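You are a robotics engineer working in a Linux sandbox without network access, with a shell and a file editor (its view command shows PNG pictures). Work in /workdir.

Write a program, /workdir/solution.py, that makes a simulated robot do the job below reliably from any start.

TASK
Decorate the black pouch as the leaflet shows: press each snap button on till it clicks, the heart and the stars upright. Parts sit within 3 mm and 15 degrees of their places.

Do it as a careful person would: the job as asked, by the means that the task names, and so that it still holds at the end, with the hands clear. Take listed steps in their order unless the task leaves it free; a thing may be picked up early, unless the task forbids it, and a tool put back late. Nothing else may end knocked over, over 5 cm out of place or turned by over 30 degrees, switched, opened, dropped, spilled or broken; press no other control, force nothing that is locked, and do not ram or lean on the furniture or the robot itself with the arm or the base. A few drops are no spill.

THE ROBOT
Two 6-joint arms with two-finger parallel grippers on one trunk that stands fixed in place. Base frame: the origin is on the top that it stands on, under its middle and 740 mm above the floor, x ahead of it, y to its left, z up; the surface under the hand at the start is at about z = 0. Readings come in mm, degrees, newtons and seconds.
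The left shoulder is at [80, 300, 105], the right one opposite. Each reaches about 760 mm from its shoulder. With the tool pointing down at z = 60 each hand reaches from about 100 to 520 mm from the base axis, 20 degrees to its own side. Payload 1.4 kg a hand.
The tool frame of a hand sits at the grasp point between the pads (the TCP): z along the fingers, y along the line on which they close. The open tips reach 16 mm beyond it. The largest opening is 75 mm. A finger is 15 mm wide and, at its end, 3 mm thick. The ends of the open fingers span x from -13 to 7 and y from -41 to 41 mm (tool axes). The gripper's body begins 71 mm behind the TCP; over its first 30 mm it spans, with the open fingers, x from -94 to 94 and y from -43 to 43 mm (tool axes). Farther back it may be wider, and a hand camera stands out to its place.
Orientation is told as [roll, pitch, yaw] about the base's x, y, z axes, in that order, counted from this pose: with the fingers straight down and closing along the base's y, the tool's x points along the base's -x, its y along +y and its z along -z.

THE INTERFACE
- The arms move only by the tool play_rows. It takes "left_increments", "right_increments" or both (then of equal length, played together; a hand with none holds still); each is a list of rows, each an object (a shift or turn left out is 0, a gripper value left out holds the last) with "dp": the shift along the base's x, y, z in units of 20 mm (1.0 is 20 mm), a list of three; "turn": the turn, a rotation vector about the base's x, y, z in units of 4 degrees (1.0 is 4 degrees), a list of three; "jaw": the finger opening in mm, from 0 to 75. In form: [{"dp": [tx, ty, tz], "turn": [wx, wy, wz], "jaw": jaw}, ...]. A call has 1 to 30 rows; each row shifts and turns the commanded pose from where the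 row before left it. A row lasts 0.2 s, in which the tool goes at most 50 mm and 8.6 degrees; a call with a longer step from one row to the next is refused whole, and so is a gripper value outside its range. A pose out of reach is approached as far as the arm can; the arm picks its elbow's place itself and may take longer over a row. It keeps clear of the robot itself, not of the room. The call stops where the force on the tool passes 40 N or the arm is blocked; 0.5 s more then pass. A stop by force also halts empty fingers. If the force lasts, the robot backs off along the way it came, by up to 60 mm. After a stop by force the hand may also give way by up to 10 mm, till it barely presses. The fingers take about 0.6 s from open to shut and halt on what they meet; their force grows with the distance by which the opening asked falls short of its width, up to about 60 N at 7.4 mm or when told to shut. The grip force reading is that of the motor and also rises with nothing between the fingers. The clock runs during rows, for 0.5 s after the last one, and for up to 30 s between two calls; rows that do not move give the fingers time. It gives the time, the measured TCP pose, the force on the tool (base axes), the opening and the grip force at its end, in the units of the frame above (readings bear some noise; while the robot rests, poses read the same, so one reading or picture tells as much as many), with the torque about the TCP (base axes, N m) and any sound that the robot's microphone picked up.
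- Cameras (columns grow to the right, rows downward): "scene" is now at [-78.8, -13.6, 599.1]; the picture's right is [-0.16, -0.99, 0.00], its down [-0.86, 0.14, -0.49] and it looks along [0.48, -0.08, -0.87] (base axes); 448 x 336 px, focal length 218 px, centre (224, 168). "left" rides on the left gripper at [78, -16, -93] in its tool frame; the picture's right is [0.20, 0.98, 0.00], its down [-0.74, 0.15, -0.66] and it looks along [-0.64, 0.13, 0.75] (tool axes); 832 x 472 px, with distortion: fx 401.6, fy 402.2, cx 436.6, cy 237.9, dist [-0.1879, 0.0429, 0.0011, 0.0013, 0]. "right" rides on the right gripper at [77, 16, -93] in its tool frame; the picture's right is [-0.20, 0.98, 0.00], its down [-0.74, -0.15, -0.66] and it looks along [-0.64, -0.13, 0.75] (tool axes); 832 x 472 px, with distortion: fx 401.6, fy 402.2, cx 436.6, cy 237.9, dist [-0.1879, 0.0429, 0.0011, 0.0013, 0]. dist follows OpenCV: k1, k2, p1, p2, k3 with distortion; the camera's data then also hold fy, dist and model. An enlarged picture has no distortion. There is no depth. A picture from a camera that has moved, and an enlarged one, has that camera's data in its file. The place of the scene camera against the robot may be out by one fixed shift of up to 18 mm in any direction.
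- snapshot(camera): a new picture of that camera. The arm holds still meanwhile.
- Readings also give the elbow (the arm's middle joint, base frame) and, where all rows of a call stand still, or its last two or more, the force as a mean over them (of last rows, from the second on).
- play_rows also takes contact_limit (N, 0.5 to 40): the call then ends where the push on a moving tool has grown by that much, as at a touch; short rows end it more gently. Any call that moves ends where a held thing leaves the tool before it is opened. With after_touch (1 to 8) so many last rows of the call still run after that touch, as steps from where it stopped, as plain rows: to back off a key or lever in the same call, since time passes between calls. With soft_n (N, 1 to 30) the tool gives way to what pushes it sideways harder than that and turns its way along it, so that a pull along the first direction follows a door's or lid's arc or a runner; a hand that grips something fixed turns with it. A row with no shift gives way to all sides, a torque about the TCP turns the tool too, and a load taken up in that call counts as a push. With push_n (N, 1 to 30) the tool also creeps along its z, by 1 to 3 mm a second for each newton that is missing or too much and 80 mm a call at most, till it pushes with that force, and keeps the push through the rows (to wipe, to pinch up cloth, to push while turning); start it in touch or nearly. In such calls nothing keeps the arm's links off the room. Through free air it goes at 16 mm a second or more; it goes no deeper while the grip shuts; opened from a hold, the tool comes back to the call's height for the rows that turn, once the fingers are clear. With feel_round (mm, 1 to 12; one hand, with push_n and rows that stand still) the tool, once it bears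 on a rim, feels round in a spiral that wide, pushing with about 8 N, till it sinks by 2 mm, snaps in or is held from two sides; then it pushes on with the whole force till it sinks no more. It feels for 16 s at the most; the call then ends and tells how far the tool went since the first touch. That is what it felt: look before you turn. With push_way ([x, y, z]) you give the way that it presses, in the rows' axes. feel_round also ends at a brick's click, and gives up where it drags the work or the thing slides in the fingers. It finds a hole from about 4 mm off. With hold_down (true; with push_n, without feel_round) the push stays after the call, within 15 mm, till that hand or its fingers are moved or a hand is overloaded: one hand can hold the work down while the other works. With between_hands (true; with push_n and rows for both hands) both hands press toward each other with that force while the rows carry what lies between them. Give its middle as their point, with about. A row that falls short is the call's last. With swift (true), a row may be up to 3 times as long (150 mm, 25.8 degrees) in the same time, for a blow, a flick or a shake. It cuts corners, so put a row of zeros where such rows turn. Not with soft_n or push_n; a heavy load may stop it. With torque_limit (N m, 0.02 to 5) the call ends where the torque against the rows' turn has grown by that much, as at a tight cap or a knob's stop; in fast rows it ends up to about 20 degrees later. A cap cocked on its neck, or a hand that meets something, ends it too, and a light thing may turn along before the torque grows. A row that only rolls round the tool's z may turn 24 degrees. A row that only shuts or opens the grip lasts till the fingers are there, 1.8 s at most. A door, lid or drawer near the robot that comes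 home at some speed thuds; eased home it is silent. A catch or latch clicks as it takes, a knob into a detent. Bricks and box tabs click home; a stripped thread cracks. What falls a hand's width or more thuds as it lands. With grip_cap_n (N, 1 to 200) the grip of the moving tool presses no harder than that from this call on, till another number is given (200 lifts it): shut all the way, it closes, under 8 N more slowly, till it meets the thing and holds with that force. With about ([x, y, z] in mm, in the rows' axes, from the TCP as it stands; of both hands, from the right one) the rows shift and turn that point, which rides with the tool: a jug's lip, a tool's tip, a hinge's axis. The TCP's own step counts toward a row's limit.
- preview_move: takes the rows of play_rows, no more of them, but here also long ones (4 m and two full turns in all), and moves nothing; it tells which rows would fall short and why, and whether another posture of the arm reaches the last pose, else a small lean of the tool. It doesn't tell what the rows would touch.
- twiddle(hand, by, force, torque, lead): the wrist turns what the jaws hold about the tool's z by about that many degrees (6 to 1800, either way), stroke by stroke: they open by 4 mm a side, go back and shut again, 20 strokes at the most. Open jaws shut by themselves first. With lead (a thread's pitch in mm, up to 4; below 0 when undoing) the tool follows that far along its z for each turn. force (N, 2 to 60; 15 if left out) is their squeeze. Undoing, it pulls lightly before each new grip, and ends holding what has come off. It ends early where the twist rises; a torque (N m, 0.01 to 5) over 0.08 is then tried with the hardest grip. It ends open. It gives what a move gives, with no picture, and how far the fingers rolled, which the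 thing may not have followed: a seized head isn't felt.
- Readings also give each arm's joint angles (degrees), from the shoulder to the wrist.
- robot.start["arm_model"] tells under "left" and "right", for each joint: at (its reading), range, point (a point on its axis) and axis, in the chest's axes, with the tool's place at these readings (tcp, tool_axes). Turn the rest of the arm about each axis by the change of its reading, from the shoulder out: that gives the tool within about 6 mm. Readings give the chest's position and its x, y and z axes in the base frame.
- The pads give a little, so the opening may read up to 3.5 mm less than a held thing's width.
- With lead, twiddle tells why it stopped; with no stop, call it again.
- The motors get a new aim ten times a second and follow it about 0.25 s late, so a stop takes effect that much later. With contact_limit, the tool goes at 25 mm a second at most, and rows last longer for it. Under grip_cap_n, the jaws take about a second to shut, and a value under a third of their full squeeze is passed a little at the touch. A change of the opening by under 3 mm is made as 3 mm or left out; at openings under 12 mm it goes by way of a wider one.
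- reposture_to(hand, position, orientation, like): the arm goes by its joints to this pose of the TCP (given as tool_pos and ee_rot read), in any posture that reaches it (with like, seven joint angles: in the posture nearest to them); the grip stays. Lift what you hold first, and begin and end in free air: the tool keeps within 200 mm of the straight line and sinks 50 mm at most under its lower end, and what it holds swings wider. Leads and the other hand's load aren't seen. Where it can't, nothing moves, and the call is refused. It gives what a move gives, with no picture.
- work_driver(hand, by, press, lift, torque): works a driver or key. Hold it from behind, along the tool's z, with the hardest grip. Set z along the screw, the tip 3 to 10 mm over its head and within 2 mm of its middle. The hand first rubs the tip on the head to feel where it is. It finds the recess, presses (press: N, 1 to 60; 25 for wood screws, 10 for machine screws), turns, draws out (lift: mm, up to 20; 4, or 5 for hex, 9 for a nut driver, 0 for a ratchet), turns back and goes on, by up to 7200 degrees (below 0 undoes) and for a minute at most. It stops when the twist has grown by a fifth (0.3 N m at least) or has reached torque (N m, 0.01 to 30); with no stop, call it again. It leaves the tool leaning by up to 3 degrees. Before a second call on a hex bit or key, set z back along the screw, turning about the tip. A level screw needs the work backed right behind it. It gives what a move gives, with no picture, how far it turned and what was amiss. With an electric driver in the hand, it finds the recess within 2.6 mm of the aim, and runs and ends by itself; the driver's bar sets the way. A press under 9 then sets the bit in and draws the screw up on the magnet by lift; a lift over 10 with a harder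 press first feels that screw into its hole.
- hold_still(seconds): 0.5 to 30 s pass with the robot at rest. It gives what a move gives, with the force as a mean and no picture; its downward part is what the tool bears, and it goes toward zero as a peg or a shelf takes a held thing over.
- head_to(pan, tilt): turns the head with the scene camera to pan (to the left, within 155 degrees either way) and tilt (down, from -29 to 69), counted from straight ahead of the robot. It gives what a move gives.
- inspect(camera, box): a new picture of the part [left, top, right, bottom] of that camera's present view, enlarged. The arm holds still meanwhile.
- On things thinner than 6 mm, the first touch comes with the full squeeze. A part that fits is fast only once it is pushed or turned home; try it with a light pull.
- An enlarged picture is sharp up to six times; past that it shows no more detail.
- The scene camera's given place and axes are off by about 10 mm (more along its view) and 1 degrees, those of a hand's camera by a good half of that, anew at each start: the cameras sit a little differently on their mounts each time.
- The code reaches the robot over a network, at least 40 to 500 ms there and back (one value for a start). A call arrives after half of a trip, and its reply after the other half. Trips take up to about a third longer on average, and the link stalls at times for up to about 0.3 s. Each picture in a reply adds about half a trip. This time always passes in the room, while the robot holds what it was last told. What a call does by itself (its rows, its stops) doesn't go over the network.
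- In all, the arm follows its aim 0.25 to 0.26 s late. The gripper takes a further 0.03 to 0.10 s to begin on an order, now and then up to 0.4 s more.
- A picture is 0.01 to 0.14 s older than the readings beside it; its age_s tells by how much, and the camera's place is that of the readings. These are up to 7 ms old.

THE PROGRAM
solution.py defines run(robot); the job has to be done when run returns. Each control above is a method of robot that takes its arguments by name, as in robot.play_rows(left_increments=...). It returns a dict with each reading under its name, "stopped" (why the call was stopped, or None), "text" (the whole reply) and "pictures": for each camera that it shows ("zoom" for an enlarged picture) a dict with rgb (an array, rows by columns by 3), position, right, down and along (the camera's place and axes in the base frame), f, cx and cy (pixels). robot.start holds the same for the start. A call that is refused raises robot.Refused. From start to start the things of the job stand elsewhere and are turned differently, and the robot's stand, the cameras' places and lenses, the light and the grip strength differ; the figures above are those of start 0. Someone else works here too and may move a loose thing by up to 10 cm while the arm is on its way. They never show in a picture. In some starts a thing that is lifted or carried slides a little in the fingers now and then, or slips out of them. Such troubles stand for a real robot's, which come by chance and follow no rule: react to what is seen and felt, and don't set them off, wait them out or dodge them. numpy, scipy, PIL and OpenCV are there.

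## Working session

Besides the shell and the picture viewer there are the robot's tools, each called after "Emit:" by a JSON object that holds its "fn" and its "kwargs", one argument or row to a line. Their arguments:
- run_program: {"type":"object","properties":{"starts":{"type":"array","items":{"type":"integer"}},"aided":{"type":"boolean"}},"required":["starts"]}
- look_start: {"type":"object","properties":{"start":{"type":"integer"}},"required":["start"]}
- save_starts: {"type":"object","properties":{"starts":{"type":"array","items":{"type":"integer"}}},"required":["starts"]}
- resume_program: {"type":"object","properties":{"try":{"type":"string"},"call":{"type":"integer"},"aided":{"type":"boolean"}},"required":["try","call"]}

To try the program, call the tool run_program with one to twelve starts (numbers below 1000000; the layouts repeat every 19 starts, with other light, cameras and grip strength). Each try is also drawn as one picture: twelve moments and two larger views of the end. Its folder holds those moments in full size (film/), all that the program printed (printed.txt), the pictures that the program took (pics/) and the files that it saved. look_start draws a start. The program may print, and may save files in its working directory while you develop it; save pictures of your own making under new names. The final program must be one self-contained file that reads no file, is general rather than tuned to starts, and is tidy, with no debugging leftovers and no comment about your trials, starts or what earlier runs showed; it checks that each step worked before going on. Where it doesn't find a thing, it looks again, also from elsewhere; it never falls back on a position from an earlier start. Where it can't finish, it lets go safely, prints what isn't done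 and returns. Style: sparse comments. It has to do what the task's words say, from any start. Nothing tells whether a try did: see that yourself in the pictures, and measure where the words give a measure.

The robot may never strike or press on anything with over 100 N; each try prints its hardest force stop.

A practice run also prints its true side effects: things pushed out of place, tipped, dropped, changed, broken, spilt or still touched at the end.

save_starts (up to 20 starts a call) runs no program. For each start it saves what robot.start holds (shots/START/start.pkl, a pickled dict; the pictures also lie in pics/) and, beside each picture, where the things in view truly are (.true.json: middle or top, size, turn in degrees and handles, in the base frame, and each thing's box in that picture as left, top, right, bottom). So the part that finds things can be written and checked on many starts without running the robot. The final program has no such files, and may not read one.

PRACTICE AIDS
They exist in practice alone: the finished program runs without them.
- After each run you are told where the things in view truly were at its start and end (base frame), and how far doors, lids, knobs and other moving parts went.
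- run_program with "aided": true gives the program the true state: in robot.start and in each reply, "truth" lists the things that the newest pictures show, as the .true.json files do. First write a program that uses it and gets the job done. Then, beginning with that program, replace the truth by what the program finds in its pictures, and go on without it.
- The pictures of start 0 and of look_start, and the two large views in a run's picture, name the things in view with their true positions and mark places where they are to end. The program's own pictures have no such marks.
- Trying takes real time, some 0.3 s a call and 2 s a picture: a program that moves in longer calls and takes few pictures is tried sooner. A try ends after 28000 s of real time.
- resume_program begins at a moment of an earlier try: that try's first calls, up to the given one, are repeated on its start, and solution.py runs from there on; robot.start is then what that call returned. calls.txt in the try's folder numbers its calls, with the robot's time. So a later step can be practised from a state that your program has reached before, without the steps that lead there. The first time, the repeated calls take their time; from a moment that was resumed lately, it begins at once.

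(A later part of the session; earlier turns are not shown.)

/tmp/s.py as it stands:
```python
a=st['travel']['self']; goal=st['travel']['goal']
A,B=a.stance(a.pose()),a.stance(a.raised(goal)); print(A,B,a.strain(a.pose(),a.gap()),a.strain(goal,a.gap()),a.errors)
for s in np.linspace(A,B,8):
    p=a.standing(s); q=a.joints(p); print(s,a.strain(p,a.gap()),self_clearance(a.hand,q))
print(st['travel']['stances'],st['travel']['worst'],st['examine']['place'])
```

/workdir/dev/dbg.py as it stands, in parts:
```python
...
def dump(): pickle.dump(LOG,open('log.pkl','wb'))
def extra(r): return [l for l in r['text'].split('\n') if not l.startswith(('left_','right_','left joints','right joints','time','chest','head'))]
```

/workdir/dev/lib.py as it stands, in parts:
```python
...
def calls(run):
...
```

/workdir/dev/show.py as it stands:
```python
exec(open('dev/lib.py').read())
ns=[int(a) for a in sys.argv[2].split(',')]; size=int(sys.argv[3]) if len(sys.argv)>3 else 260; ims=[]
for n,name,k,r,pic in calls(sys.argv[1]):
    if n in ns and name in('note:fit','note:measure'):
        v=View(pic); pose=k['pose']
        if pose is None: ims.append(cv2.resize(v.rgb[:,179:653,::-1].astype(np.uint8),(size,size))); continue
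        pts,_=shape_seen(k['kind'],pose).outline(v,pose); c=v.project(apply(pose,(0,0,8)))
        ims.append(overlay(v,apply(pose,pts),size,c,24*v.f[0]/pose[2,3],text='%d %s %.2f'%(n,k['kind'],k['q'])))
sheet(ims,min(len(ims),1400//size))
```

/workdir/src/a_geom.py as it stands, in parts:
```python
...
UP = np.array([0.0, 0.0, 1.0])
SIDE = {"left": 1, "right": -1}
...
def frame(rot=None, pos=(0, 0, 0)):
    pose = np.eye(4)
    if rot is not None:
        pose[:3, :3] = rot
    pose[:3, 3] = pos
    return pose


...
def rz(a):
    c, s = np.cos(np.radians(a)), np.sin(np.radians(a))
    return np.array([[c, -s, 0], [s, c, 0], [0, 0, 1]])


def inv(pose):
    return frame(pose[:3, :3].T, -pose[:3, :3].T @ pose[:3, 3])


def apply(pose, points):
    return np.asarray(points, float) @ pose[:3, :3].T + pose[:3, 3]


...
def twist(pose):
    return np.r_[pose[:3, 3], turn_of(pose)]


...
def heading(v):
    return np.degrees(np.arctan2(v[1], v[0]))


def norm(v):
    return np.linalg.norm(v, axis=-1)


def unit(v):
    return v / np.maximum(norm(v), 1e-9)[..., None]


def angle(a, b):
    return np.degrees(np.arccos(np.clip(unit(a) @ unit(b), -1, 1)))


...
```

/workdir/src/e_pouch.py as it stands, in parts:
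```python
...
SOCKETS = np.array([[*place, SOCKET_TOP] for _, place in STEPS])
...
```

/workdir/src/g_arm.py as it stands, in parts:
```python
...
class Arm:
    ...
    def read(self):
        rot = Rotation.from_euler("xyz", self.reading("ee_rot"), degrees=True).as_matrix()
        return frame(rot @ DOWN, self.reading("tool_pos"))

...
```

View /workdir/pics/a.png

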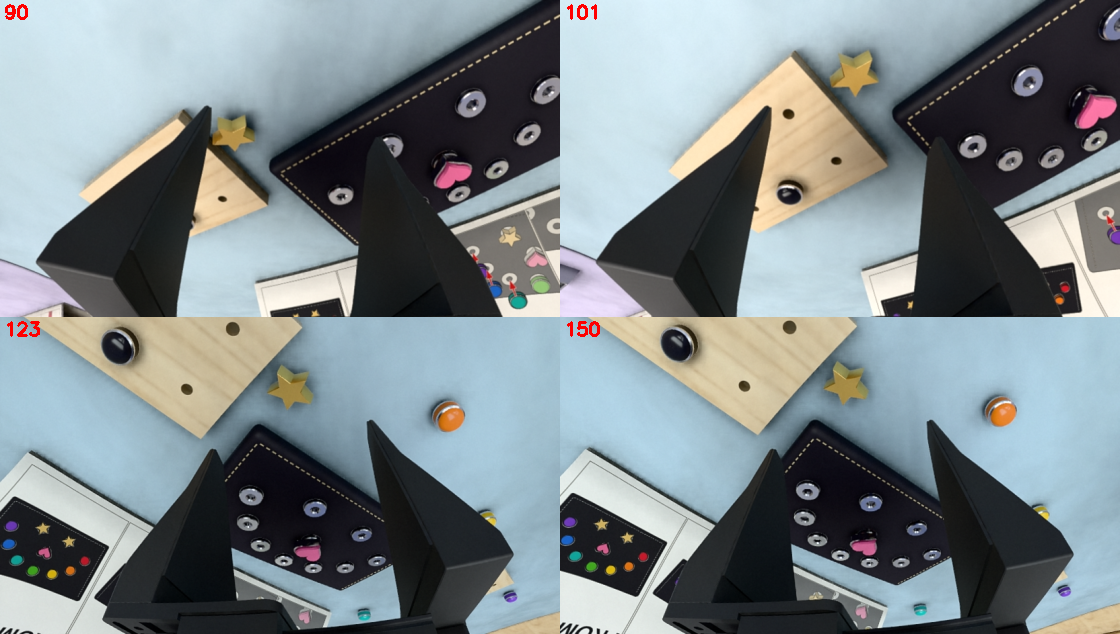

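```bash
cd /workdir; cat > dev/t59.py <<'E'
exec(open('dev/lib.py').read())
f=lambda x,d=1:np.array2string(np.round(np.asarray(x,float),d),separator=' ',max_line_width=300,formatter={'float_kind':lambda v:'%g'%(v+0)})
a,b,step=int(sys.argv[2]),int(sys.argv[3]),int(sys.argv[4])
for n,name,k,r,pic in calls(sys.argv[1]):
    if r.get('truth'): truth=r['truth']
    if not a<=n<=b: continue
    if name=='play_rows':
        h='left' if 'left_increments' in k else 'right'
        P=[t for t in truth if 'pouch' in t['name']][0]; pouch=frame(rz(P['yaw']),(*P['centre'][:2],0))@frame(None,(0,-5,0)); s=apply(pouch,SOCKETS[step])
        t=min((t for t in truth if 'snap' in t['name']),key=lambda t:norm(np.array(t['centre'][:2])-s[:2]))
        print(n,len(k[h+'_increments']),k.get('push_n',''),'read',f(r[h+'_tool_pos']),f(r[h+'_ee_rot'],0),'F',f(r[h+'_wrist_force'],0),'btn-socket',f(np.array(t['centre'])-s*[1,1,0]),t['tilt'],r.get('heard') or '')
    if name=='note:aimed': print('   aimed',f(k['miss'][:3,3]))
    if name=='note:fit': print('   fit',round(k['q'],2),f(apply(inv(k['fingers'][0])@k['pose'],(0,0,7.5))))
    if name=='note:pouch': print('   pouch',round(k['q'],1),f(twist(k['cam']@inv(k['pose']))))
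E
python dev/t59.py runs/030_start9 433 466 7 | cut -c1-150;  python dev/t59.py runs/030_start9 555 566 7 | cut -c1-150
```

```text
433 3  read [200.1 -20.6 28.1] [1 4 2] F [1 0 -1] btn-socket [-33.7 33 22] 0 
   fit 1.0 [-0.9 0.4 9]
435 7  read [200.1 -21.6 66.5] [1 4 2] F [-2 2 -2] btn-socket [-33.7 33 22] 0 
436 9  read [328 60.1 68.6] [-7 1 -20] F [-1 0 1] btn-socket [-9.7 -2 60] 2 
437 6  read [330.2 56.1 59.5] [-7 1 -19] F [0 0 1] btn-socket [-6.7 -5 50] 2 
438 6  read [327.9 59 53.2] [-7 1 -20] F [1 0 -1] btn-socket [-8.7 -2 44] 2 
   pouch 9.5 [301.3 103.7 -0.7 0 -0.3 -92.9]
   fit 0.97 [-1.4 0.6 10]
441 6  read [335.9 62 40.5] [-6 0 -20] F [0 0 1] btn-socket [-0.7 2 32] 2 
442 6  read [334.5 61 38] [-6 0 -20] F [0 0 0] btn-socket [-1.7 1 29] 2 
   aimed [0.1 -0.1 -1.2]
443 8 14 read [334.2 60.6 35.4] [-6 0 -20] F [3 -2 12] btn-socket [-1.7 0 27] 3 
444 8 24 read [334.2 60.6 34.2] [-6 -1 -20] F [2 -1 20] btn-socket [-1.7 0 27] 4 
445 10 1 read [334.2 60.9 35.3] [-6 -1 -20] F [-3 3 5] btn-socket [-1.7 0 27] 4 
   pouch 8.9 [300 101.5 -0.9 0 0 -90]
   fit 0.98 [0.4 -0.3 7.1]
448 1  read [334.2 60.8 35.3] [-6 -1 -20] F [-3 3 5] btn-socket [-1.7 0 27] 4 
449 2  read [333.6 61.7 35.8] [-6 -1 -20] F [-5 4 3] btn-socket [-3.7 0 27] 4 
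450 2  read [333.1 60.9 36] [-6 0 -20] F [-3 2 0] btn-socket [-3.7 0 27] 4 
451 3  read [333.1 60.5 49.4] [-6 0 -20] F [-3 4 -1] btn-socket [-3.7 0 40] 3 
   pouch 9.3 [299.8 101.7 -0.4 0 0 -90]
   fit 0.97 [-1.4 0.6 10.2]
454 7  read [335.6 60.3 56.8] [-4 0 -20] F [-1 0 0] btn-socket [-0.7 0 48] 1 
   pouch 9.4 [299.9 101.8 -0.4 -0.1 0 -90]
   fit 1.0 [-1.3 0.5 9.9]
457 6  read [332.2 62.2 39.2] [-4 1 -20] F [-3 1 -1] btn-socket [-3.7 2 30] 1 
458 7  read [334.3 59.9 43.4] [-4 0 -19] F [1 0 1] btn-socket [-1.7 0 34] 1 
459 6  read [332.5 60.7 41.5] [-4 0 -20] F [0 0 1] btn-socket [-3.7 0 32] 1 
460 1  read [332.5 61.5 40.2] [-4 0 -20] F [0 -1 0] btn-socket [-3.7 1 31] 1 
461 1  read [332.3 61.2 40.1] [-4 0 -20] F [0 0 0] btn-socket [-3.7 1 31] 1 
   aimed [0.6 -0.1 -1.3]
462 8 14 read [332 60.7 35.1] [-4 0 -20] F [2 -1 11] btn-socket [-3.7 1 27] 2 
463 8 24 read [332.2 61.4 33.7] [-4 -1 -20] F [2 0 21] btn-socket [-3.7 1 26] 3 
464 10 1 read [332.3 61.1 34.9] [-4 -1 -20] F [-2 2 7] btn-socket [-3.7 1 27] 2 
   pouch 9.1 [299.9 101 -0.8 0 -0.1 -89.8]
   fit 1.0 [0.5 -0.3 6.9]
555 6  read [336.2 60.5 60.7] [-3 3 -17] F [0 -1 0] btn-socket [0.3 -1 49] 1 
   pouch 9.1 [297.9 102.2 -0.4 -0.2 0 -90]
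   fit 0.98 [-1 0.6 12.4]
558 6  read [332.8 61.6 38.8] [-4 3 -17] F [1 0 0] btn-socket [-2.7 0 27] 1 
559 7  read [334.1 60.5 44.1] [-4 2 -18] F [0 1 0] btn-socket [-1.7 -1 32] 2 
560 6  read [333.7 60.6 43.6] [-3 2 -17] F [0 1 1] btn-socket [-1.7 -1 32] 1 
561 1  read [333.7 61.1 42.6] [-3 2 -18] F [2 -2 0] btn-socket [-1.7 0 30] 1 
562 1  read [334.2 61.3 42.5] [-3 2 -18] F [3 -2 1] btn-socket [-2.7 -1 30] 1 
   aimed [-0.8 0.4 -2.9]
563 8 14 read [334.3 60.3 33.6] [-3 2 -18] F [3 -2 12] btn-socket [-0.7 0 23] 1 snap
564 10 1 read [334.3 60.3 34] [-3 2 -18] F [-3 2 5] btn-socket [-0.7 0 23] 1 
565 2  read [334.7 60.5 31.5] [-3 2 -18] F [-1 1 2] btn-socket [-0.7 0 23] 0 
566 3  read [333.2 62.4 42.7] [-3 2 -18] F [0 0 0] btn-socket [-0.7 0 23] 0 
```

```bash
cd /workdir; cat > dev/t60.py <<'E'
exec(open('dev/lib.py').read())
f=lambda x,d=1:np.array2string(np.round(np.asarray(x,float),d),separator=' ',max_line_width=300,formatter={'float_kind':lambda v:'%g'%(v+0)})
tot=0
for run in sorted(glob.glob('runs/02[289]_start*')+glob.glob('runs/03*_start*')):
    if run[5:8]=='030' and open(run+'/printed.txt').read().startswith('pop'): continue
    L=list(calls(run)); fit=None; A=[]
    for n,name,k,r,pic in L:
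        if r.get('truth'): truth=r['truth']
        if name=='note:fit': fit=k
        if name=='note:attempt': A.append(dict(n=n,kind=fit['kind'],rng=norm(fit['pose'][:3,3]),q=fit['q'],d=k['deeper'],h=fit['h'],cam=fit['cam'],snap=False,lean=angle((inv(fit['fingers'][0])@fit['pose'])[:3,2],-UP)))
        if name=='note:aimed' and A: A[-1]['aim']=k['miss'][:3,3]
        if name=='note:push' and A: A[-1]['snap']|='snap' in k['text']; A[-1]['z']=k['z']
        if name=='note:touch' and A and 'abs' not in A[-1]:
            a=A[-1]; a['old']=k['deeper']; a['abs']=norm(fit['pose'][:3,3])+k['deeper']-a['rng']
            W=fit['cam']; sight=unit(W[:3,:3]@fit['pose'][:3,3]); st=k['stud']
            a['st']=st[:3,3]
    tot+=len(A)
    for i,a in enumerate(A):
        if not a['snap'] and 'abs' in a:
            b=A[i+1] if i+1<len(A) else None
            print(run[5:],a['n'],a['kind'][:4],'lean %d q %.2f used %.1f'%(a['lean'],a['q'],a['d']),'aim',f(a.get('aim',[0])),'z %.1f'%a['z'],'| old %.1f abs %.1f'%(a['old'],a['abs']),'| next', b and ('used %.1f (abs %.1f) %s'%(b['d'],b['d']+b['rng']-a['rng'],'OK' if b['snap'] else 'no')))
print(tot)
E
python dev/t60.py | cut -c1-160
```

```text
022_start14 187 oran lean 2 q 1.00 used 0.0 aim [0.8 0.3 -0.9] z -5.0 | old -3.7 abs -3.5 | next used -3.7 (abs -3.6) OK
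022_start16 264 red lean 2 q 0.99 used 0.0 aim [-1.2 0.3 -1.4] z -5.2 | old -1.4 abs -2.8 | next None
022_start18 331 teal lean 2 q 1.00 used 0.0 aim [-0.1 1.4 -1.1] z -2.3 | old 0.5 abs -2.1 | next used 0.5 (abs 0.3) OK
022_start6 57 hear lean 3 q 0.86 used 0.0 aim [-0.5 -1.1 0.1] z -10.3 | old -0.8 abs -5.6 | next used 0.0 (abs -36.5) OK
028_start16 268 yell lean 2 q 0.98 used 0.0 aim [0.4 0.2 -1] z -2.1 | old -0.8 abs -0.2 | next used -0.8 (abs -1.2) no
028_start16 285 yell lean 1 q 1.00 used -0.8 aim [0.5 1.1 -2.4] z -1.5 | old -1.1 abs -0.1 | next used -1.1 (abs -1.0) OK
028_start16 389 teal lean 35 q 0.80 used 0.0 aim [-0.8 0.4 -0.1] z -14.4 | old -0.2 abs -15.3 | next used 0.0 (abs -4.1) OK
028_start31 335 teal lean 31 q 1.00 used 0.0 aim [0.3 -0.4 -1.8] z -4.3 | old -0.8 abs -0.6 | next used -0.8 (abs -0.9) OK
028_start36 120 star lean 9 q 1.00 used 0.0 aim [-0.2 0.4 -3.5] z -5.6 | old -2.7 abs -3.3 | next used 0.0 (abs -1.4) OK
028_start6 62 hear lean 3 q 0.84 used 0.0 aim [-0.2 -0.9 -0.9] z -9.6 | old -0.6 abs -4.9 | next used -0.6 (abs -5.7) no
028_start6 81 hear lean 34 q 0.98 used -0.6 aim [0.3 1 -0.2] z -7.3 | old -3.4 abs -3.3 | next used 0.0 (abs -28.7) OK
029_start28 312 teal lean 17 q 0.85 used 0.0 aim [-0.8 0 -3.4] z -3.6 | old -2.8 abs -2.8 | next used -2.8 (abs -2.8) OK
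030_start1 77 hear lean 28 q 1.00 used 0.0 aim [1.1 0.6 -0.9] z -9.2 | old -3.0 abs -5.7 | next used 0.0 (abs -10.0) OK
030_start7 247 red lean 1 q 0.99 used 0.0 aim [0.5 -1 0] z -2.9 | old -1.0 abs -2.1 | next used -1.0 (abs -1.0) OK
030_start9 349 red lean 3 q 0.98 used 0.0 aim [0.5 -0.3 -2.6] z -1.3 | old 0.9 abs -0.1 | next used 0.9 (abs 1.0) no
030_start9 367 red lean 3 q 0.98 used 0.9 aim [-0.3 -0.2 -2.3] z -2.1 | old 0.6 abs -0.3 | next used 0.6 (abs 0.7) OK
030_start9 440 teal lean 5 q 0.97 used 0.0 aim [0.1 -0.1 -1.2] z -2.3 | old 2.9 abs -0.5 | next used 2.9 (abs 2.7) no
030_start9 456 teal lean 3 q 1.00 used 2.9 aim [0.6 -0.1 -1.3] z -4.8 | old 2.5 abs -1.0 | next used 2.5 (abs 2.6) no
030_start9 476 teal lean 3 q 0.99 used 2.5 aim [0.1 -0.1 -2.4] z -5.9 | old 1.8 abs -1.9 | next used 1.8 (abs 1.8) no
030_start9 495 teal lean 3 q 0.99 used 1.8 aim [1.3 0.2 -1.3] z -4.5 | old 2.5 abs -1.1 | next used 2.5 (abs 2.5) no
030_start9 517 teal lean 3 q 0.99 used 2.5 aim [-0.4 0.5 -1.7] z -5.5 | old 1.7 abs -1.7 | next used 0.0 (abs 2.0) OK
357
```

```bash
cd /workdir; cat > dev/t61.py <<'E'
exec(open('dev/lib.py').read())
f=lambda x,d=1:np.array2string(np.round(np.asarray(x,float),d),separator=' ',max_line_width=300,formatter={'float_kind':lambda v:'%g'%(v+0)})
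rows=[]
for run in sorted(glob.glob('runs/02[289]_start*')+glob.glob('runs/03*_start*')):
    if run[5:8]=='030' and open(run+'/printed.txt').read().startswith('pop'): continue
    L=list(calls(run)); fit=None; cur=None; pend=[]
    for n,name,k,r,pic in L:
        if r.get('truth'): truth=r['truth']
        if name=='note:fit': fit=k
        if name=='note:attempt': cur=dict(run=run[5:],n=n,kind=fit['kind'],h=fit['h'],d=k['deeper'],q=fit['q'],held=inv(fit['fingers'][0])@fit['pose'],tool=fit['cam']@fit['fingers'][0],snap=False); first=True
        if name=='play_rows' and 'refused' not in r: last=r
        def button():
            p=np.array(last[cur['h']+'_tool_pos']); t=min((t for t in truth if 'snap' in t['name'] and t['centre'][2]>18),key=lambda t:norm(np.array(t['centre'][:2])-(cur['tool']@cur['held'])[:2,3])-(t['centre'][2]>23)*15)
            return np.array(t['centre']),t['tilt']
        if name=='note:aimed': cur['aim']=k['miss'][:3,3]; cur['b0']=button()[0]
        if name=='note:push' and first: first=False; cur['b1'],cur['tilt']=button(); cur['snap']='snap' in k['text']; pend.append(cur)
        if name=='note:snapped':
            b=button()[0]
            for c in pend: c['end']=b; rows.append(c)
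            pend=[]
for c in rows:
    R=rz(heading(c['tool'][:3,0]))
    c['o0']=(c['b0']-c['end'])@R; c['o1']=(c['b1']-c['end'])@R
    if not c['snap']: print(c['run'],c['n'],c['kind'][:4],'used %.1f'%c['d'],'before',f(c['o0']),'after',f(c['o1']),'z',c['b1'][2],'tilt',c['tilt'])
for kinds in(['heart'],['star'],['red'],['orange'],['yellow'],['green'],['teal'],['blue'],['purple']):
    o=np.array([c['o0'] for c in rows if c['kind'] in kinds and c['d']==0 and norm(c['o0'][:2])<6]); print(kinds,len(o),f(o.mean(0),2),f(o.std(0),2))
pickle.dump(rows,open('/tmp/rows.pkl','wb'))
E
python dev/t61.py | cut -c1-160
```

```text
022_start14 187 oran used 0.0 before [2.8 -1.1 4] after [1.9 -0.8 1] z 24.0 tilt 1
022_start18 331 teal used 0.0 before [1.7 -1.4 5] after [0 0 2] z 25.0 tilt 2
022_start6 57 hear used 0.0 before [2.2 -0.6 5] after [3.1 -0.4 3] z 25.0 tilt 3
028_start16 268 yell used 0.0 before [1 -1 4] after [0 -1 3] z 26.0 tilt 2
028_start16 285 yell used -0.8 before [0 -1 5] after [0 0 3] z 26.0 tilt 2
028_start16 305 yell used -1.1 before [0 1 5] after [0 0 3] z 26.0 tilt 2
028_start16 389 teal used 0.0 before [5.3 -1 8] after [3.9 -1.3 3] z 26.0 tilt 6
028_start26 600 blue used 0.0 before [3.2 0.1 7] after [3.2 0.1 3] z 26.0 tilt 3
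028_start31 335 teal used 0.0 before [-1.4 0.3 0] after [-1.4 0.3 0] z 23.0 tilt 0
028_start35 377 teal used 0.0 before [4.4 -0.6 7] after [3.6 -0.1 3] z 26.0 tilt 5
028_start36 120 star used 0.0 before [2.1 0.7 7] after [1.1 0.9 1] z 22.0 tilt 9
028_start6 62 hear used 0.0 before [-6.1 -0.1 4] after [-5.1 0.1 1] z 25.0 tilt 2
028_start6 81 hear used -0.6 before [-7.9 -1.7 1] after [-6.6 -2.3 -1] z 23.0 tilt 6
029_start22 249 oran used 0.0 before [1.1 0.9 4] after [0.1 1 3] z 26.0 tilt 1
029_start28 312 teal used 0.0 before [4.4 -0.5 9] after [4.4 -0.5 3] z 26.0 tilt 2
029_start29 377 purp used 0.0 before [1 0 7] after [0 0 1] z 24.0 tilt 1
030_start1 77 hear used 0.0 before [2.9 -2.2 6] after [10 0.3 3] z 25.0 tilt 33
030_start7 247 red used 0.0 before [1 0 4] after [0 0 1] z 24.0 tilt 0
030_start9 349 red used 0.0 before [1 -1 7] after [-1 0 4] z 26.0 tilt 1
030_start9 367 red used 0.9 before [0 0 7] after [-1 0 4] z 26.0 tilt 1
030_start9 381 red used 0.6 before [1 0 7] after [1 0 4] z 26.0 tilt 1
030_start9 440 teal used 0.0 before [-0.6 -1.3 6] after [-1 -0.3 4] z 27.0 tilt 3
030_start9 456 teal used 2.9 before [1.3 -0.7 8] after [1.3 -0.7 4] z 27.0 tilt 2
030_start9 476 teal used 2.5 before [1.3 -0.7 9] after [2.2 -0.4 3] z 26.0 tilt 2
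030_start9 495 teal used 1.8 before [1.6 1.6 7] after [1.6 1.6 4] z 27.0 tilt 2
030_start9 517 teal used 2.5 before [0.6 -1.9 8] after [0.6 -1.9 3] z 26.0 tilt 2
['heart'] 41 [0.77 -0.1 4.8] [0.71 0.51 1.23]
['star'] 68 [0.38 0.05 4.97] [0.59 0.61 1.21]
['red'] 36 [0.45 0.09 4.89] [0.53 0.51 1.12]
['orange'] 29 [0.57 -0.16 4.83] [0.85 0.58 1.29]
['yellow'] 30 [0.37 0.06 4.43] [0.6 0.41 1.69]
['green'] 26 [0.69 0.16 4.73] [0.64 0.49 1.53]
['teal'] 38 [0.93 -0.01 4.58] [1.37 0.58 2.02]
['blue'] 33 [0.48 -0.24 4.12] [0.76 0.38 1.55]
['purple'] 25 [0.53 -0.18 5.04] [1.01 0.53 2.27]
```

```bash
cd /workdir; cat dev/x1.py | head -30; for a in "030_start9 349 360" "028_start16 268 280" "029_start28 312 325" "028_start35 377 390" "029_start22 249 262"; do set -- $a; echo $1; python dev/rep.py runs/$1 $2 $3 push | head -2; done; grep -n "" runs/030_start9/calls.txt | sed -n 441,445p | cut -c1-150
```

```text
def run(robot):
    st=robot.start
    def read(r): return frame(Rotation.from_euler('xyz',r['right_ee_rot'],degrees=True).as_matrix()@DOWN,r['right_tool_pos'])
    def go(a,b): return robot.play_rows(right_increments=[{"dp":((b[:3,3]-a[:3,3])/20).tolist(),"turn":(turn_of(b@inv(a))/4).tolist()}])
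    ims=[]
    def pic(t):
        p=robot.inspect(camera="right",box=[340,150,530,258])["pictures"]["zoom"]; im=np.ascontiguousarray(np.asarray(p["rgb"])[...,::-1]).astype(np.uint8)
        cv2.putText(im,t,(5,25),0,.9,(0,0,255),2); ims.append(cv2.resize(im,(624,354)))
    P0=read(st); goal=P0@frame(None,SHIFT); r=st
    for k in range(8):
        P=read(r); miss=(inv(P)@goal)[:3,3]
        if (np.abs(miss)<(1,.2,.8)).all(): break
        r=go(P,goal)
    print(k,(inv(P0)@read(r))[:3,3].round(2),r['right_wrist_force']); pic('aimed')
    r=robot.play_rows(right_increments=[{"jaw":0},{}]); print(r["right_finger_gap"],(inv(P0)@read(r))[:3,3].round(2)); pic("gap %.1f"%r["right_finger_gap"])
    cv2.imwrite("seq.png",np.hstack(ims))
030_start9
354 push 14 -0.9 [1 0 14] 
355 push 24 -1.3 [2 1 22] 
028_start16
272 push 14 -1.3 [3 2 12] 
273 push 24 -2.1 [2 0 21] 
029_start28
316 push 14 -2.6 [-1 1 11] 
317 push 24 -3.6 [-4 4 21] 
028_start35
381 push 14 -3.2 [-5 -2 13] 
382 push 24 -11.5 [-9 -4 23] SNAP
029_start22
255 push 14 -1.5 [1 0 11] 
256 push 24 -6.1 [2 0 20] SNAP
441:441 695.8 s play_rows
442:442 697.6 s play_rows
443:443 699.8 s play_rows
444:444 702.0 s play_rows
445:445 704.6 s play_rows
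```

```bash
cd /workdir; cat > dev/x2.py <<'E'
def run(robot):
    st=robot.start; h=max(SIDE,key=lambda h:st[h+'_wrist_force'][2]); p0=np.array(st[h+'_tool_pos'])
    def show(r):
        T=[(t['name'][:5],t['centre'],t['tilt']) for t in r.get('truth',[]) if 'pouch' in t['name'] or ('snap' in t['name'] and t['centre'][2]>18 and norm(np.array(t['centre'][:2])-p0[:2])<24)]
        print(round(r['time']-st['time'],1),(np.array(r[h+'_tool_pos'])-p0).round(1),r[h+'_wrist_force'],r.get('heard'),r.get('stopped'),T)
    show(st)
    r=robot.play_rows(**{h+'_increments':[{}]*3},push_n=16,push_way=[0,0,-1],feel_round=3); show(r); print([l for l in extra(r) if 'feel' in l or 'felt' in l or 'touch' in l][:3])
    r=robot.play_rows(**{h+'_increments':[{}]*10},push_n=1,push_way=[0,0,-1]); show(r)
E
python dev/build.py x2
```

```text
undefined place in top
2205 lines
```

Emit:
{"fn": "resume_program", "kwargs": {
  "try": "030_start9",
  "call": 354,
  "aided": true
}}

```text
start 9: the program ran to its end; ended at 604 s after 2 calls; force stops 0; side effects: sp pouch is still touched; sp red is still touched; picture: runs/031_start9/film.png
truly, at the start (base frame, mm): leather pouch middle [305.0, 60.0, 7.0], turned -90.0 degrees; star snap button middle [396.0, 228.0, 6.0], turned -25.0 degrees; round snap button middle [139.0, 136.0, 8.0], turned 41.0 degrees; round snap button middle [69.0, 148.0, 8.0], turned 43.0 degrees; round snap button middle [398.0, 183.0, 8.0], turned -7.0 degrees; round snap button middle [422.0, -60.0, 8.0], turned -22.0 degrees; round snap button middle [352.0, -261.0, 8.0], turned 120.0 degrees; heart snap button middle [183.0, -126.0, 7.0], turned 14.0 degrees; star snap button middle [397.0, -126.0, 6.0], turned 57.0 degrees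; spare snap button middle [318.0, 324.0, 17.0], turned -90.0 degrees; button board middle [295.0, 280.0, 6.0], turned -90.0 degrees; button board middle [295.0, -160.0, 6.0], turned -90.0 degrees; leaflet middle [572.0, 129.0, 133.0], turned -88.0 degrees; suede tassel middle [649.0, -270.0, 305.0], turned -96.0 degrees; suede tassel middle [649.0, -360.0, 305.0], turned -91.0 degrees; suede tassel middle [649.0, -450.0, 305.0], turned -86.0 degrees
truly, at the end (base frame, mm): leather pouch middle [303.0, 90.0, 7.0], turned -90.0 degrees; round snap button middle [435.0, 15.0, 8.0], turned -148.0 degrees; star snap button middle [396.0, 228.0, 6.0], turned -25.0 degrees; round snap button middle [288.0, 165.0, 27.0], turned 59.0 degrees; round snap button middle [398.0, 183.0, 8.0], turned -7.0 degrees; round snap button middle [422.0, -60.0, 8.0], turned -22.0 degrees; heart snap button middle [305.0, 90.0, 22.0], turned -92.0 degrees; star snap button middle [121.0, 5.0, 6.0], turned -6.0 degrees; round snap button middle [174.0, -23.0, 8.0], turned 29.0 degrees; button board middle [295.0, 280.0, 6.0], turned -90.0 degrees; spare snap button middle [318.0, 324.0, 17.0], turned -90.0 degrees; leaflet middle [572.0, 129.0, 133.0], turned -88.0 degrees; button board middle [295.0, -160.0, 6.0], turned -90.0 degrees; spare snap button middle [318.0, -160.0, 17.0], turned -90.0 degrees; scrap tray middle [215.0, -665.0, 11.0], turned -90.0 degrees
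0.0 [0. 0. 0.] [2.2, 1.5, 13.7] None None [('leath', [303.0, 90.0, 7.0], 0), ('round', [288.0, 165.0, 26.0], 1)]
16.8 [1.4 1.7 0.3] [-0.9, 0.0, 10.6] None None [('leath', [303.0, 90.0, 7.0], 0), ('round', [288.0, 165.0, 26.0], 3)]
['the left tool went since the first touch: [0.2, 0.1, 0.3]']
19.4 [1.6 1.9 0.8] [0.1, -1.2, 2.7] None None [('leath', [303.0, 90.0, 7.0], 0), ('round', [288.0, 165.0, 27.0], 3)]
```

Emit:
{"fn": "resume_program", "kwargs": {
  "try": "028_start16",
  "call": 272,
  "aided": true
}}

```text
start 16: the program ran to its end; ended at 471 s after 2 calls; force stops 0; side effects: sp pouch is still touched; sp yellow is still touched; picture: runs/032_start16/film.png
truly, at the start (base frame, mm): leather pouch middle [305.0, -140.0, 7.0], turned -90.0 degrees; round snap button middle [149.0, 197.0, 8.0], turned 177.0 degrees; star snap button middle [162.0, -214.0, 6.0], turned 59.0 degrees; round snap button middle [76.0, 121.0, 8.0], turned -160.0 degrees; round snap button middle [377.0, 117.0, 8.0], turned 12.0 degrees; round snap button middle [125.0, 43.0, 8.0], turned 160.0 degrees; round snap button middle [427.0, -129.0, 8.0], turned 23.0 degrees; round snap button middle [383.0, -480.0, 8.0], turned 76.0 degrees; star snap button middle [431.0, 32.0, 6.0], turned -105.0 degrees; round snap button middle [367.0, -348.0, 8.0], turned 134.0 degrees; spare snap button middle [318.0, -360.0, 17.0], turned -90.0 degrees; button board middle [295.0, -360.0, 6.0], turned -90.0 degrees; spare snap button middle [318.0, 124.0, 17.0], turned -90.0 degrees; leaflet middle [570.0, -159.0, 133.0], turned -87.0 degrees; button board middle [295.0, 80.0, 6.0], turned -90.0 degrees
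truly, at the end (base frame, mm): leather pouch middle [304.0, -139.0, 7.0], turned -89.0 degrees; star snap button middle [268.0, -112.0, 21.0], turned 125.0 degrees; round snap button middle [289.0, -64.0, 23.0], turned -107.0 degrees; round snap button middle [377.0, 117.0, 8.0], turned 12.0 degrees; round snap button middle [340.0, -104.0, 26.0], turned 72.0 degrees; round snap button middle [319.0, -79.0, 23.0], turned 169.0 degrees; heart snap button middle [306.0, -139.0, 22.0], turned -89.0 degrees; star snap button middle [271.0, -168.0, 21.0], turned -90.0 degrees; round snap button middle [367.0, -348.0, 8.0], turned 134.0 degrees; button board middle [295.0, 80.0, 6.0], turned -90.0 degrees; leaflet middle [570.0, -159.0, 133.0], turned -87.0 degrees; button board middle [295.0, -360.0, 6.0], turned -90.0 degrees
0.0 [0. 0. 0.] [2.2, 0.6, 11.5] None None [('leath', [304.0, -139.0, 7.0], 0), ('round', [340.0, -105.0, 26.0], 2)]
17.2 [-0.2  1.5  0. ] [2.2, -0.9, 11.5] None None [('leath', [304.0, -139.0, 7.0], 0), ('round', [340.0, -105.0, 26.0], 3)]
['the right tool went since the first touch: [0.2, 0.5, 0.0]']
20.1 [-0.1  1.2  0.5] [-2.0, -2.0, 2.8] None None [('leath', [304.0, -139.0, 7.0], 0), ('round', [340.0, -105.0, 26.0], 3)]
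```

Emit:
{"fn": "resume_program", "kwargs": {
  "try": "030_start9",
  "call": 443,
  "aided": true
}}

```text
start 9: the program ran to its end; ended at 719 s after 2 calls; force stops 0; side effects: sp pouch is still touched; sp teal is still touched; picture: runs/033_start9/film.png
truly, at the start (base frame, mm): leather pouch middle [305.0, 60.0, 7.0], turned -90.0 degrees; star snap button middle [396.0, 228.0, 6.0], turned -25.0 degrees; round snap button middle [139.0, 136.0, 8.0], turned 41.0 degrees; round snap button middle [69.0, 148.0, 8.0], turned 43.0 degrees; round snap button middle [398.0, 183.0, 8.0], turned -7.0 degrees; round snap button middle [422.0, -60.0, 8.0], turned -22.0 degrees; round snap button middle [352.0, -261.0, 8.0], turned 120.0 degrees; heart snap button middle [183.0, -126.0, 7.0], turned 14.0 degrees; star snap button middle [397.0, -126.0, 6.0], turned 57.0 degrees; spare snap button middle [318.0, 324.0, 17.0], turned -90.0 degrees; button board middle [295.0, 280.0, 6.0], turned -90.0 degrees; button board middle [295.0, -160.0, 6.0], turned -90.0 degrees; leaflet middle [572.0, 129.0, 133.0], turned -88.0 degrees; suede tassel middle [649.0, -270.0, 305.0], turned -96.0 degrees; suede tassel middle [649.0, -360.0, 305.0], turned -91.0 degrees; suede tassel middle [649.0, -450.0, 305.0], turned -86.0 degrees
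truly, at the end (base frame, mm): leather pouch middle [302.0, 89.0, 7.0], turned -90.0 degrees; round snap button middle [336.0, 56.0, 27.0], turned -92.0 degrees; star snap button middle [396.0, 228.0, 6.0], turned -25.0 degrees; round snap button middle [287.0, 165.0, 23.0], turned 57.0 degrees; round snap button middle [398.0, 183.0, 8.0], turned -7.0 degrees; round snap button middle [422.0, -60.0, 8.0], turned -22.0 degrees; heart snap button middle [304.0, 89.0, 22.0], turned -91.0 degrees; star snap button middle [121.0, 5.0, 6.0], turned -6.0 degrees; round snap button middle [174.0, -23.0, 8.0], turned 29.0 degrees; spare snap button middle [318.0, -160.0, 17.0], turned -90.0 degrees; button board middle [295.0, -160.0, 6.0], turned -90.0 degrees; button board middle [295.0, 280.0, 6.0], turned -90.0 degrees; leaflet middle [572.0, 129.0, 133.0], turned -88.0 degrees; spare snap button middle [318.0, 324.0, 17.0], turned -90.0 degrees; scrap tray middle [215.0, -665.0, 11.0], turned -90.0 degrees
0.0 [0. 0. 0.] [3.7, -0.9, 11.5] None None [('leath', [302.0, 89.0, 7.0], 0), ('round', [336.0, 56.0, 27.0], 3)]
16.8 [1.9 2.1 0. ] [-2.2, 0.7, 8.4] None None [('leath', [302.0, 89.0, 7.0], 0), ('round', [336.0, 56.0, 27.0], 5)]
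['the left tool went since the first touch: [0.0, 0.2, 0.2]']
19.4 [2.  2.1 0.3] [-2.1, 0.8, 3.2] None None [('leath', [302.0, 89.0, 7.0], 0), ('round', [336.0, 56.0, 27.0], 5)]
```

```bash
cd /workdir; python dev/rep.py runs/030_start0 54 172 fit,shut,relay,setback | cut -c1-130; python dev/show.py runs/030_start0 54,58,60,61,62,81,85,87,107,110,113,117,118,119 200
```

```text
57 fit 0.67 d [5.5 -0.3 -0.8] [-3.8 0.9 -1.7] at [3.1 0.1 30.7] gap 40.0
60 fit 0.83 d [-0.5 0.5 1.1] [5.9 3.1 3.8] at [-4.4 -0.3 14.4] gap 40.0
62 fit 0.57 d [-0.4 -0.3 1.3] [3.6 -3 1.6] at [-5.5 -0.7 13.2] gap 40.0
62 setback 0 the heart button doesn't lie as it did
84 fit 1.0 d [5.5 -1.2 0.7] [3.9 -8.7 4] at [6.2 -4 34.5] gap 37.1
87 fit 0.84 d [-1.4 -0.9 1.3] [-7.2 10.1 -5] at [0.3 -4.4 15.3] gap 37.1
90 fit 1.0 d [0.4 0.5 0.5] [0.5 -3.4 1.8] at [2 -2.5 15] gap 36.8
93 shut [1.7 1.1 0.4] 23.0
95 fit 0.85 d [0.9 -0.6 -1.1] [3.8 0.1 0.5] at [2.8 -4 13.7] gap 23.0
95 relay heart l cost 55.7 lean 153 -> 112 [92 81 18]
99 fit 0.46 d [4.5 -0.3 -8.4] [14.6 2.7 4.9] at [7.7 -6.2 5] gap 23.0
116 fit 0.79 d [1.4 1 -3.5] [-1.9 1 1.6] at [8.9 0.6 29] gap 40.0
118 fit 0.54 d [0.2 0 0.6] [-0.1 1.2 0.5] at [6.9 -0.5 12.9] gap 40.0
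118 setback 0 the heart button doesn't lie as it did
130 fit 0.94 d [0.2 0.6 0.5] [-0.4 -0.2 1.5] at [0.9 -2.1 32.2] gap 37.1
132 fit 0.73 d [1 -0.8 -1.6] [-2.4 1 -2.9] at [2.8 -4.2 12.2] gap 37.1
135 shut [1.7 -1.2 -1.3] 23.0
137 fit 0.71 d [1.7 0.1 -3.6] [1.1 1.7 -0.6] at [4.8 -4.5 7.5] gap 23.0
137 relay heart l cost 66.2 lean 171 -> 130 [89 75 19]
140 fit 0.39 d [2.5 0.3 4.2] [12 -5.9 7.1] at [4.7 -5.6 15.4] gap 23.0
156 fit 0.81 d [0.4 1.2 0] [-0.2 -2.1 -0.6] at [-4.4 3.4 32.8] gap 39.7
158 fit 0.74 d [0.1 -0.3 0.1] [0.5 0.8 0.3] at [-4.9 -0.8 14.8] gap 39.7
164 shut [-0.6 -0.7 0.7] 25.9
166 fit 0.53 d [-0.1 -0.3 -0.7] [1.2 1 0.7] at [-4.2 -0.2 12.1] gap 25.9
166 relay heart l cost 67.0 lean 171 -> 130 [124 15 17]
169 STOP stopped in row 12 (left hand): the held thing left the tool; the commanded pose is now the measured one
169 setback 0 the left arm stopped: stopped in row 12 (left hand): the held thing left the tool; the commanded pose is now the mea
```

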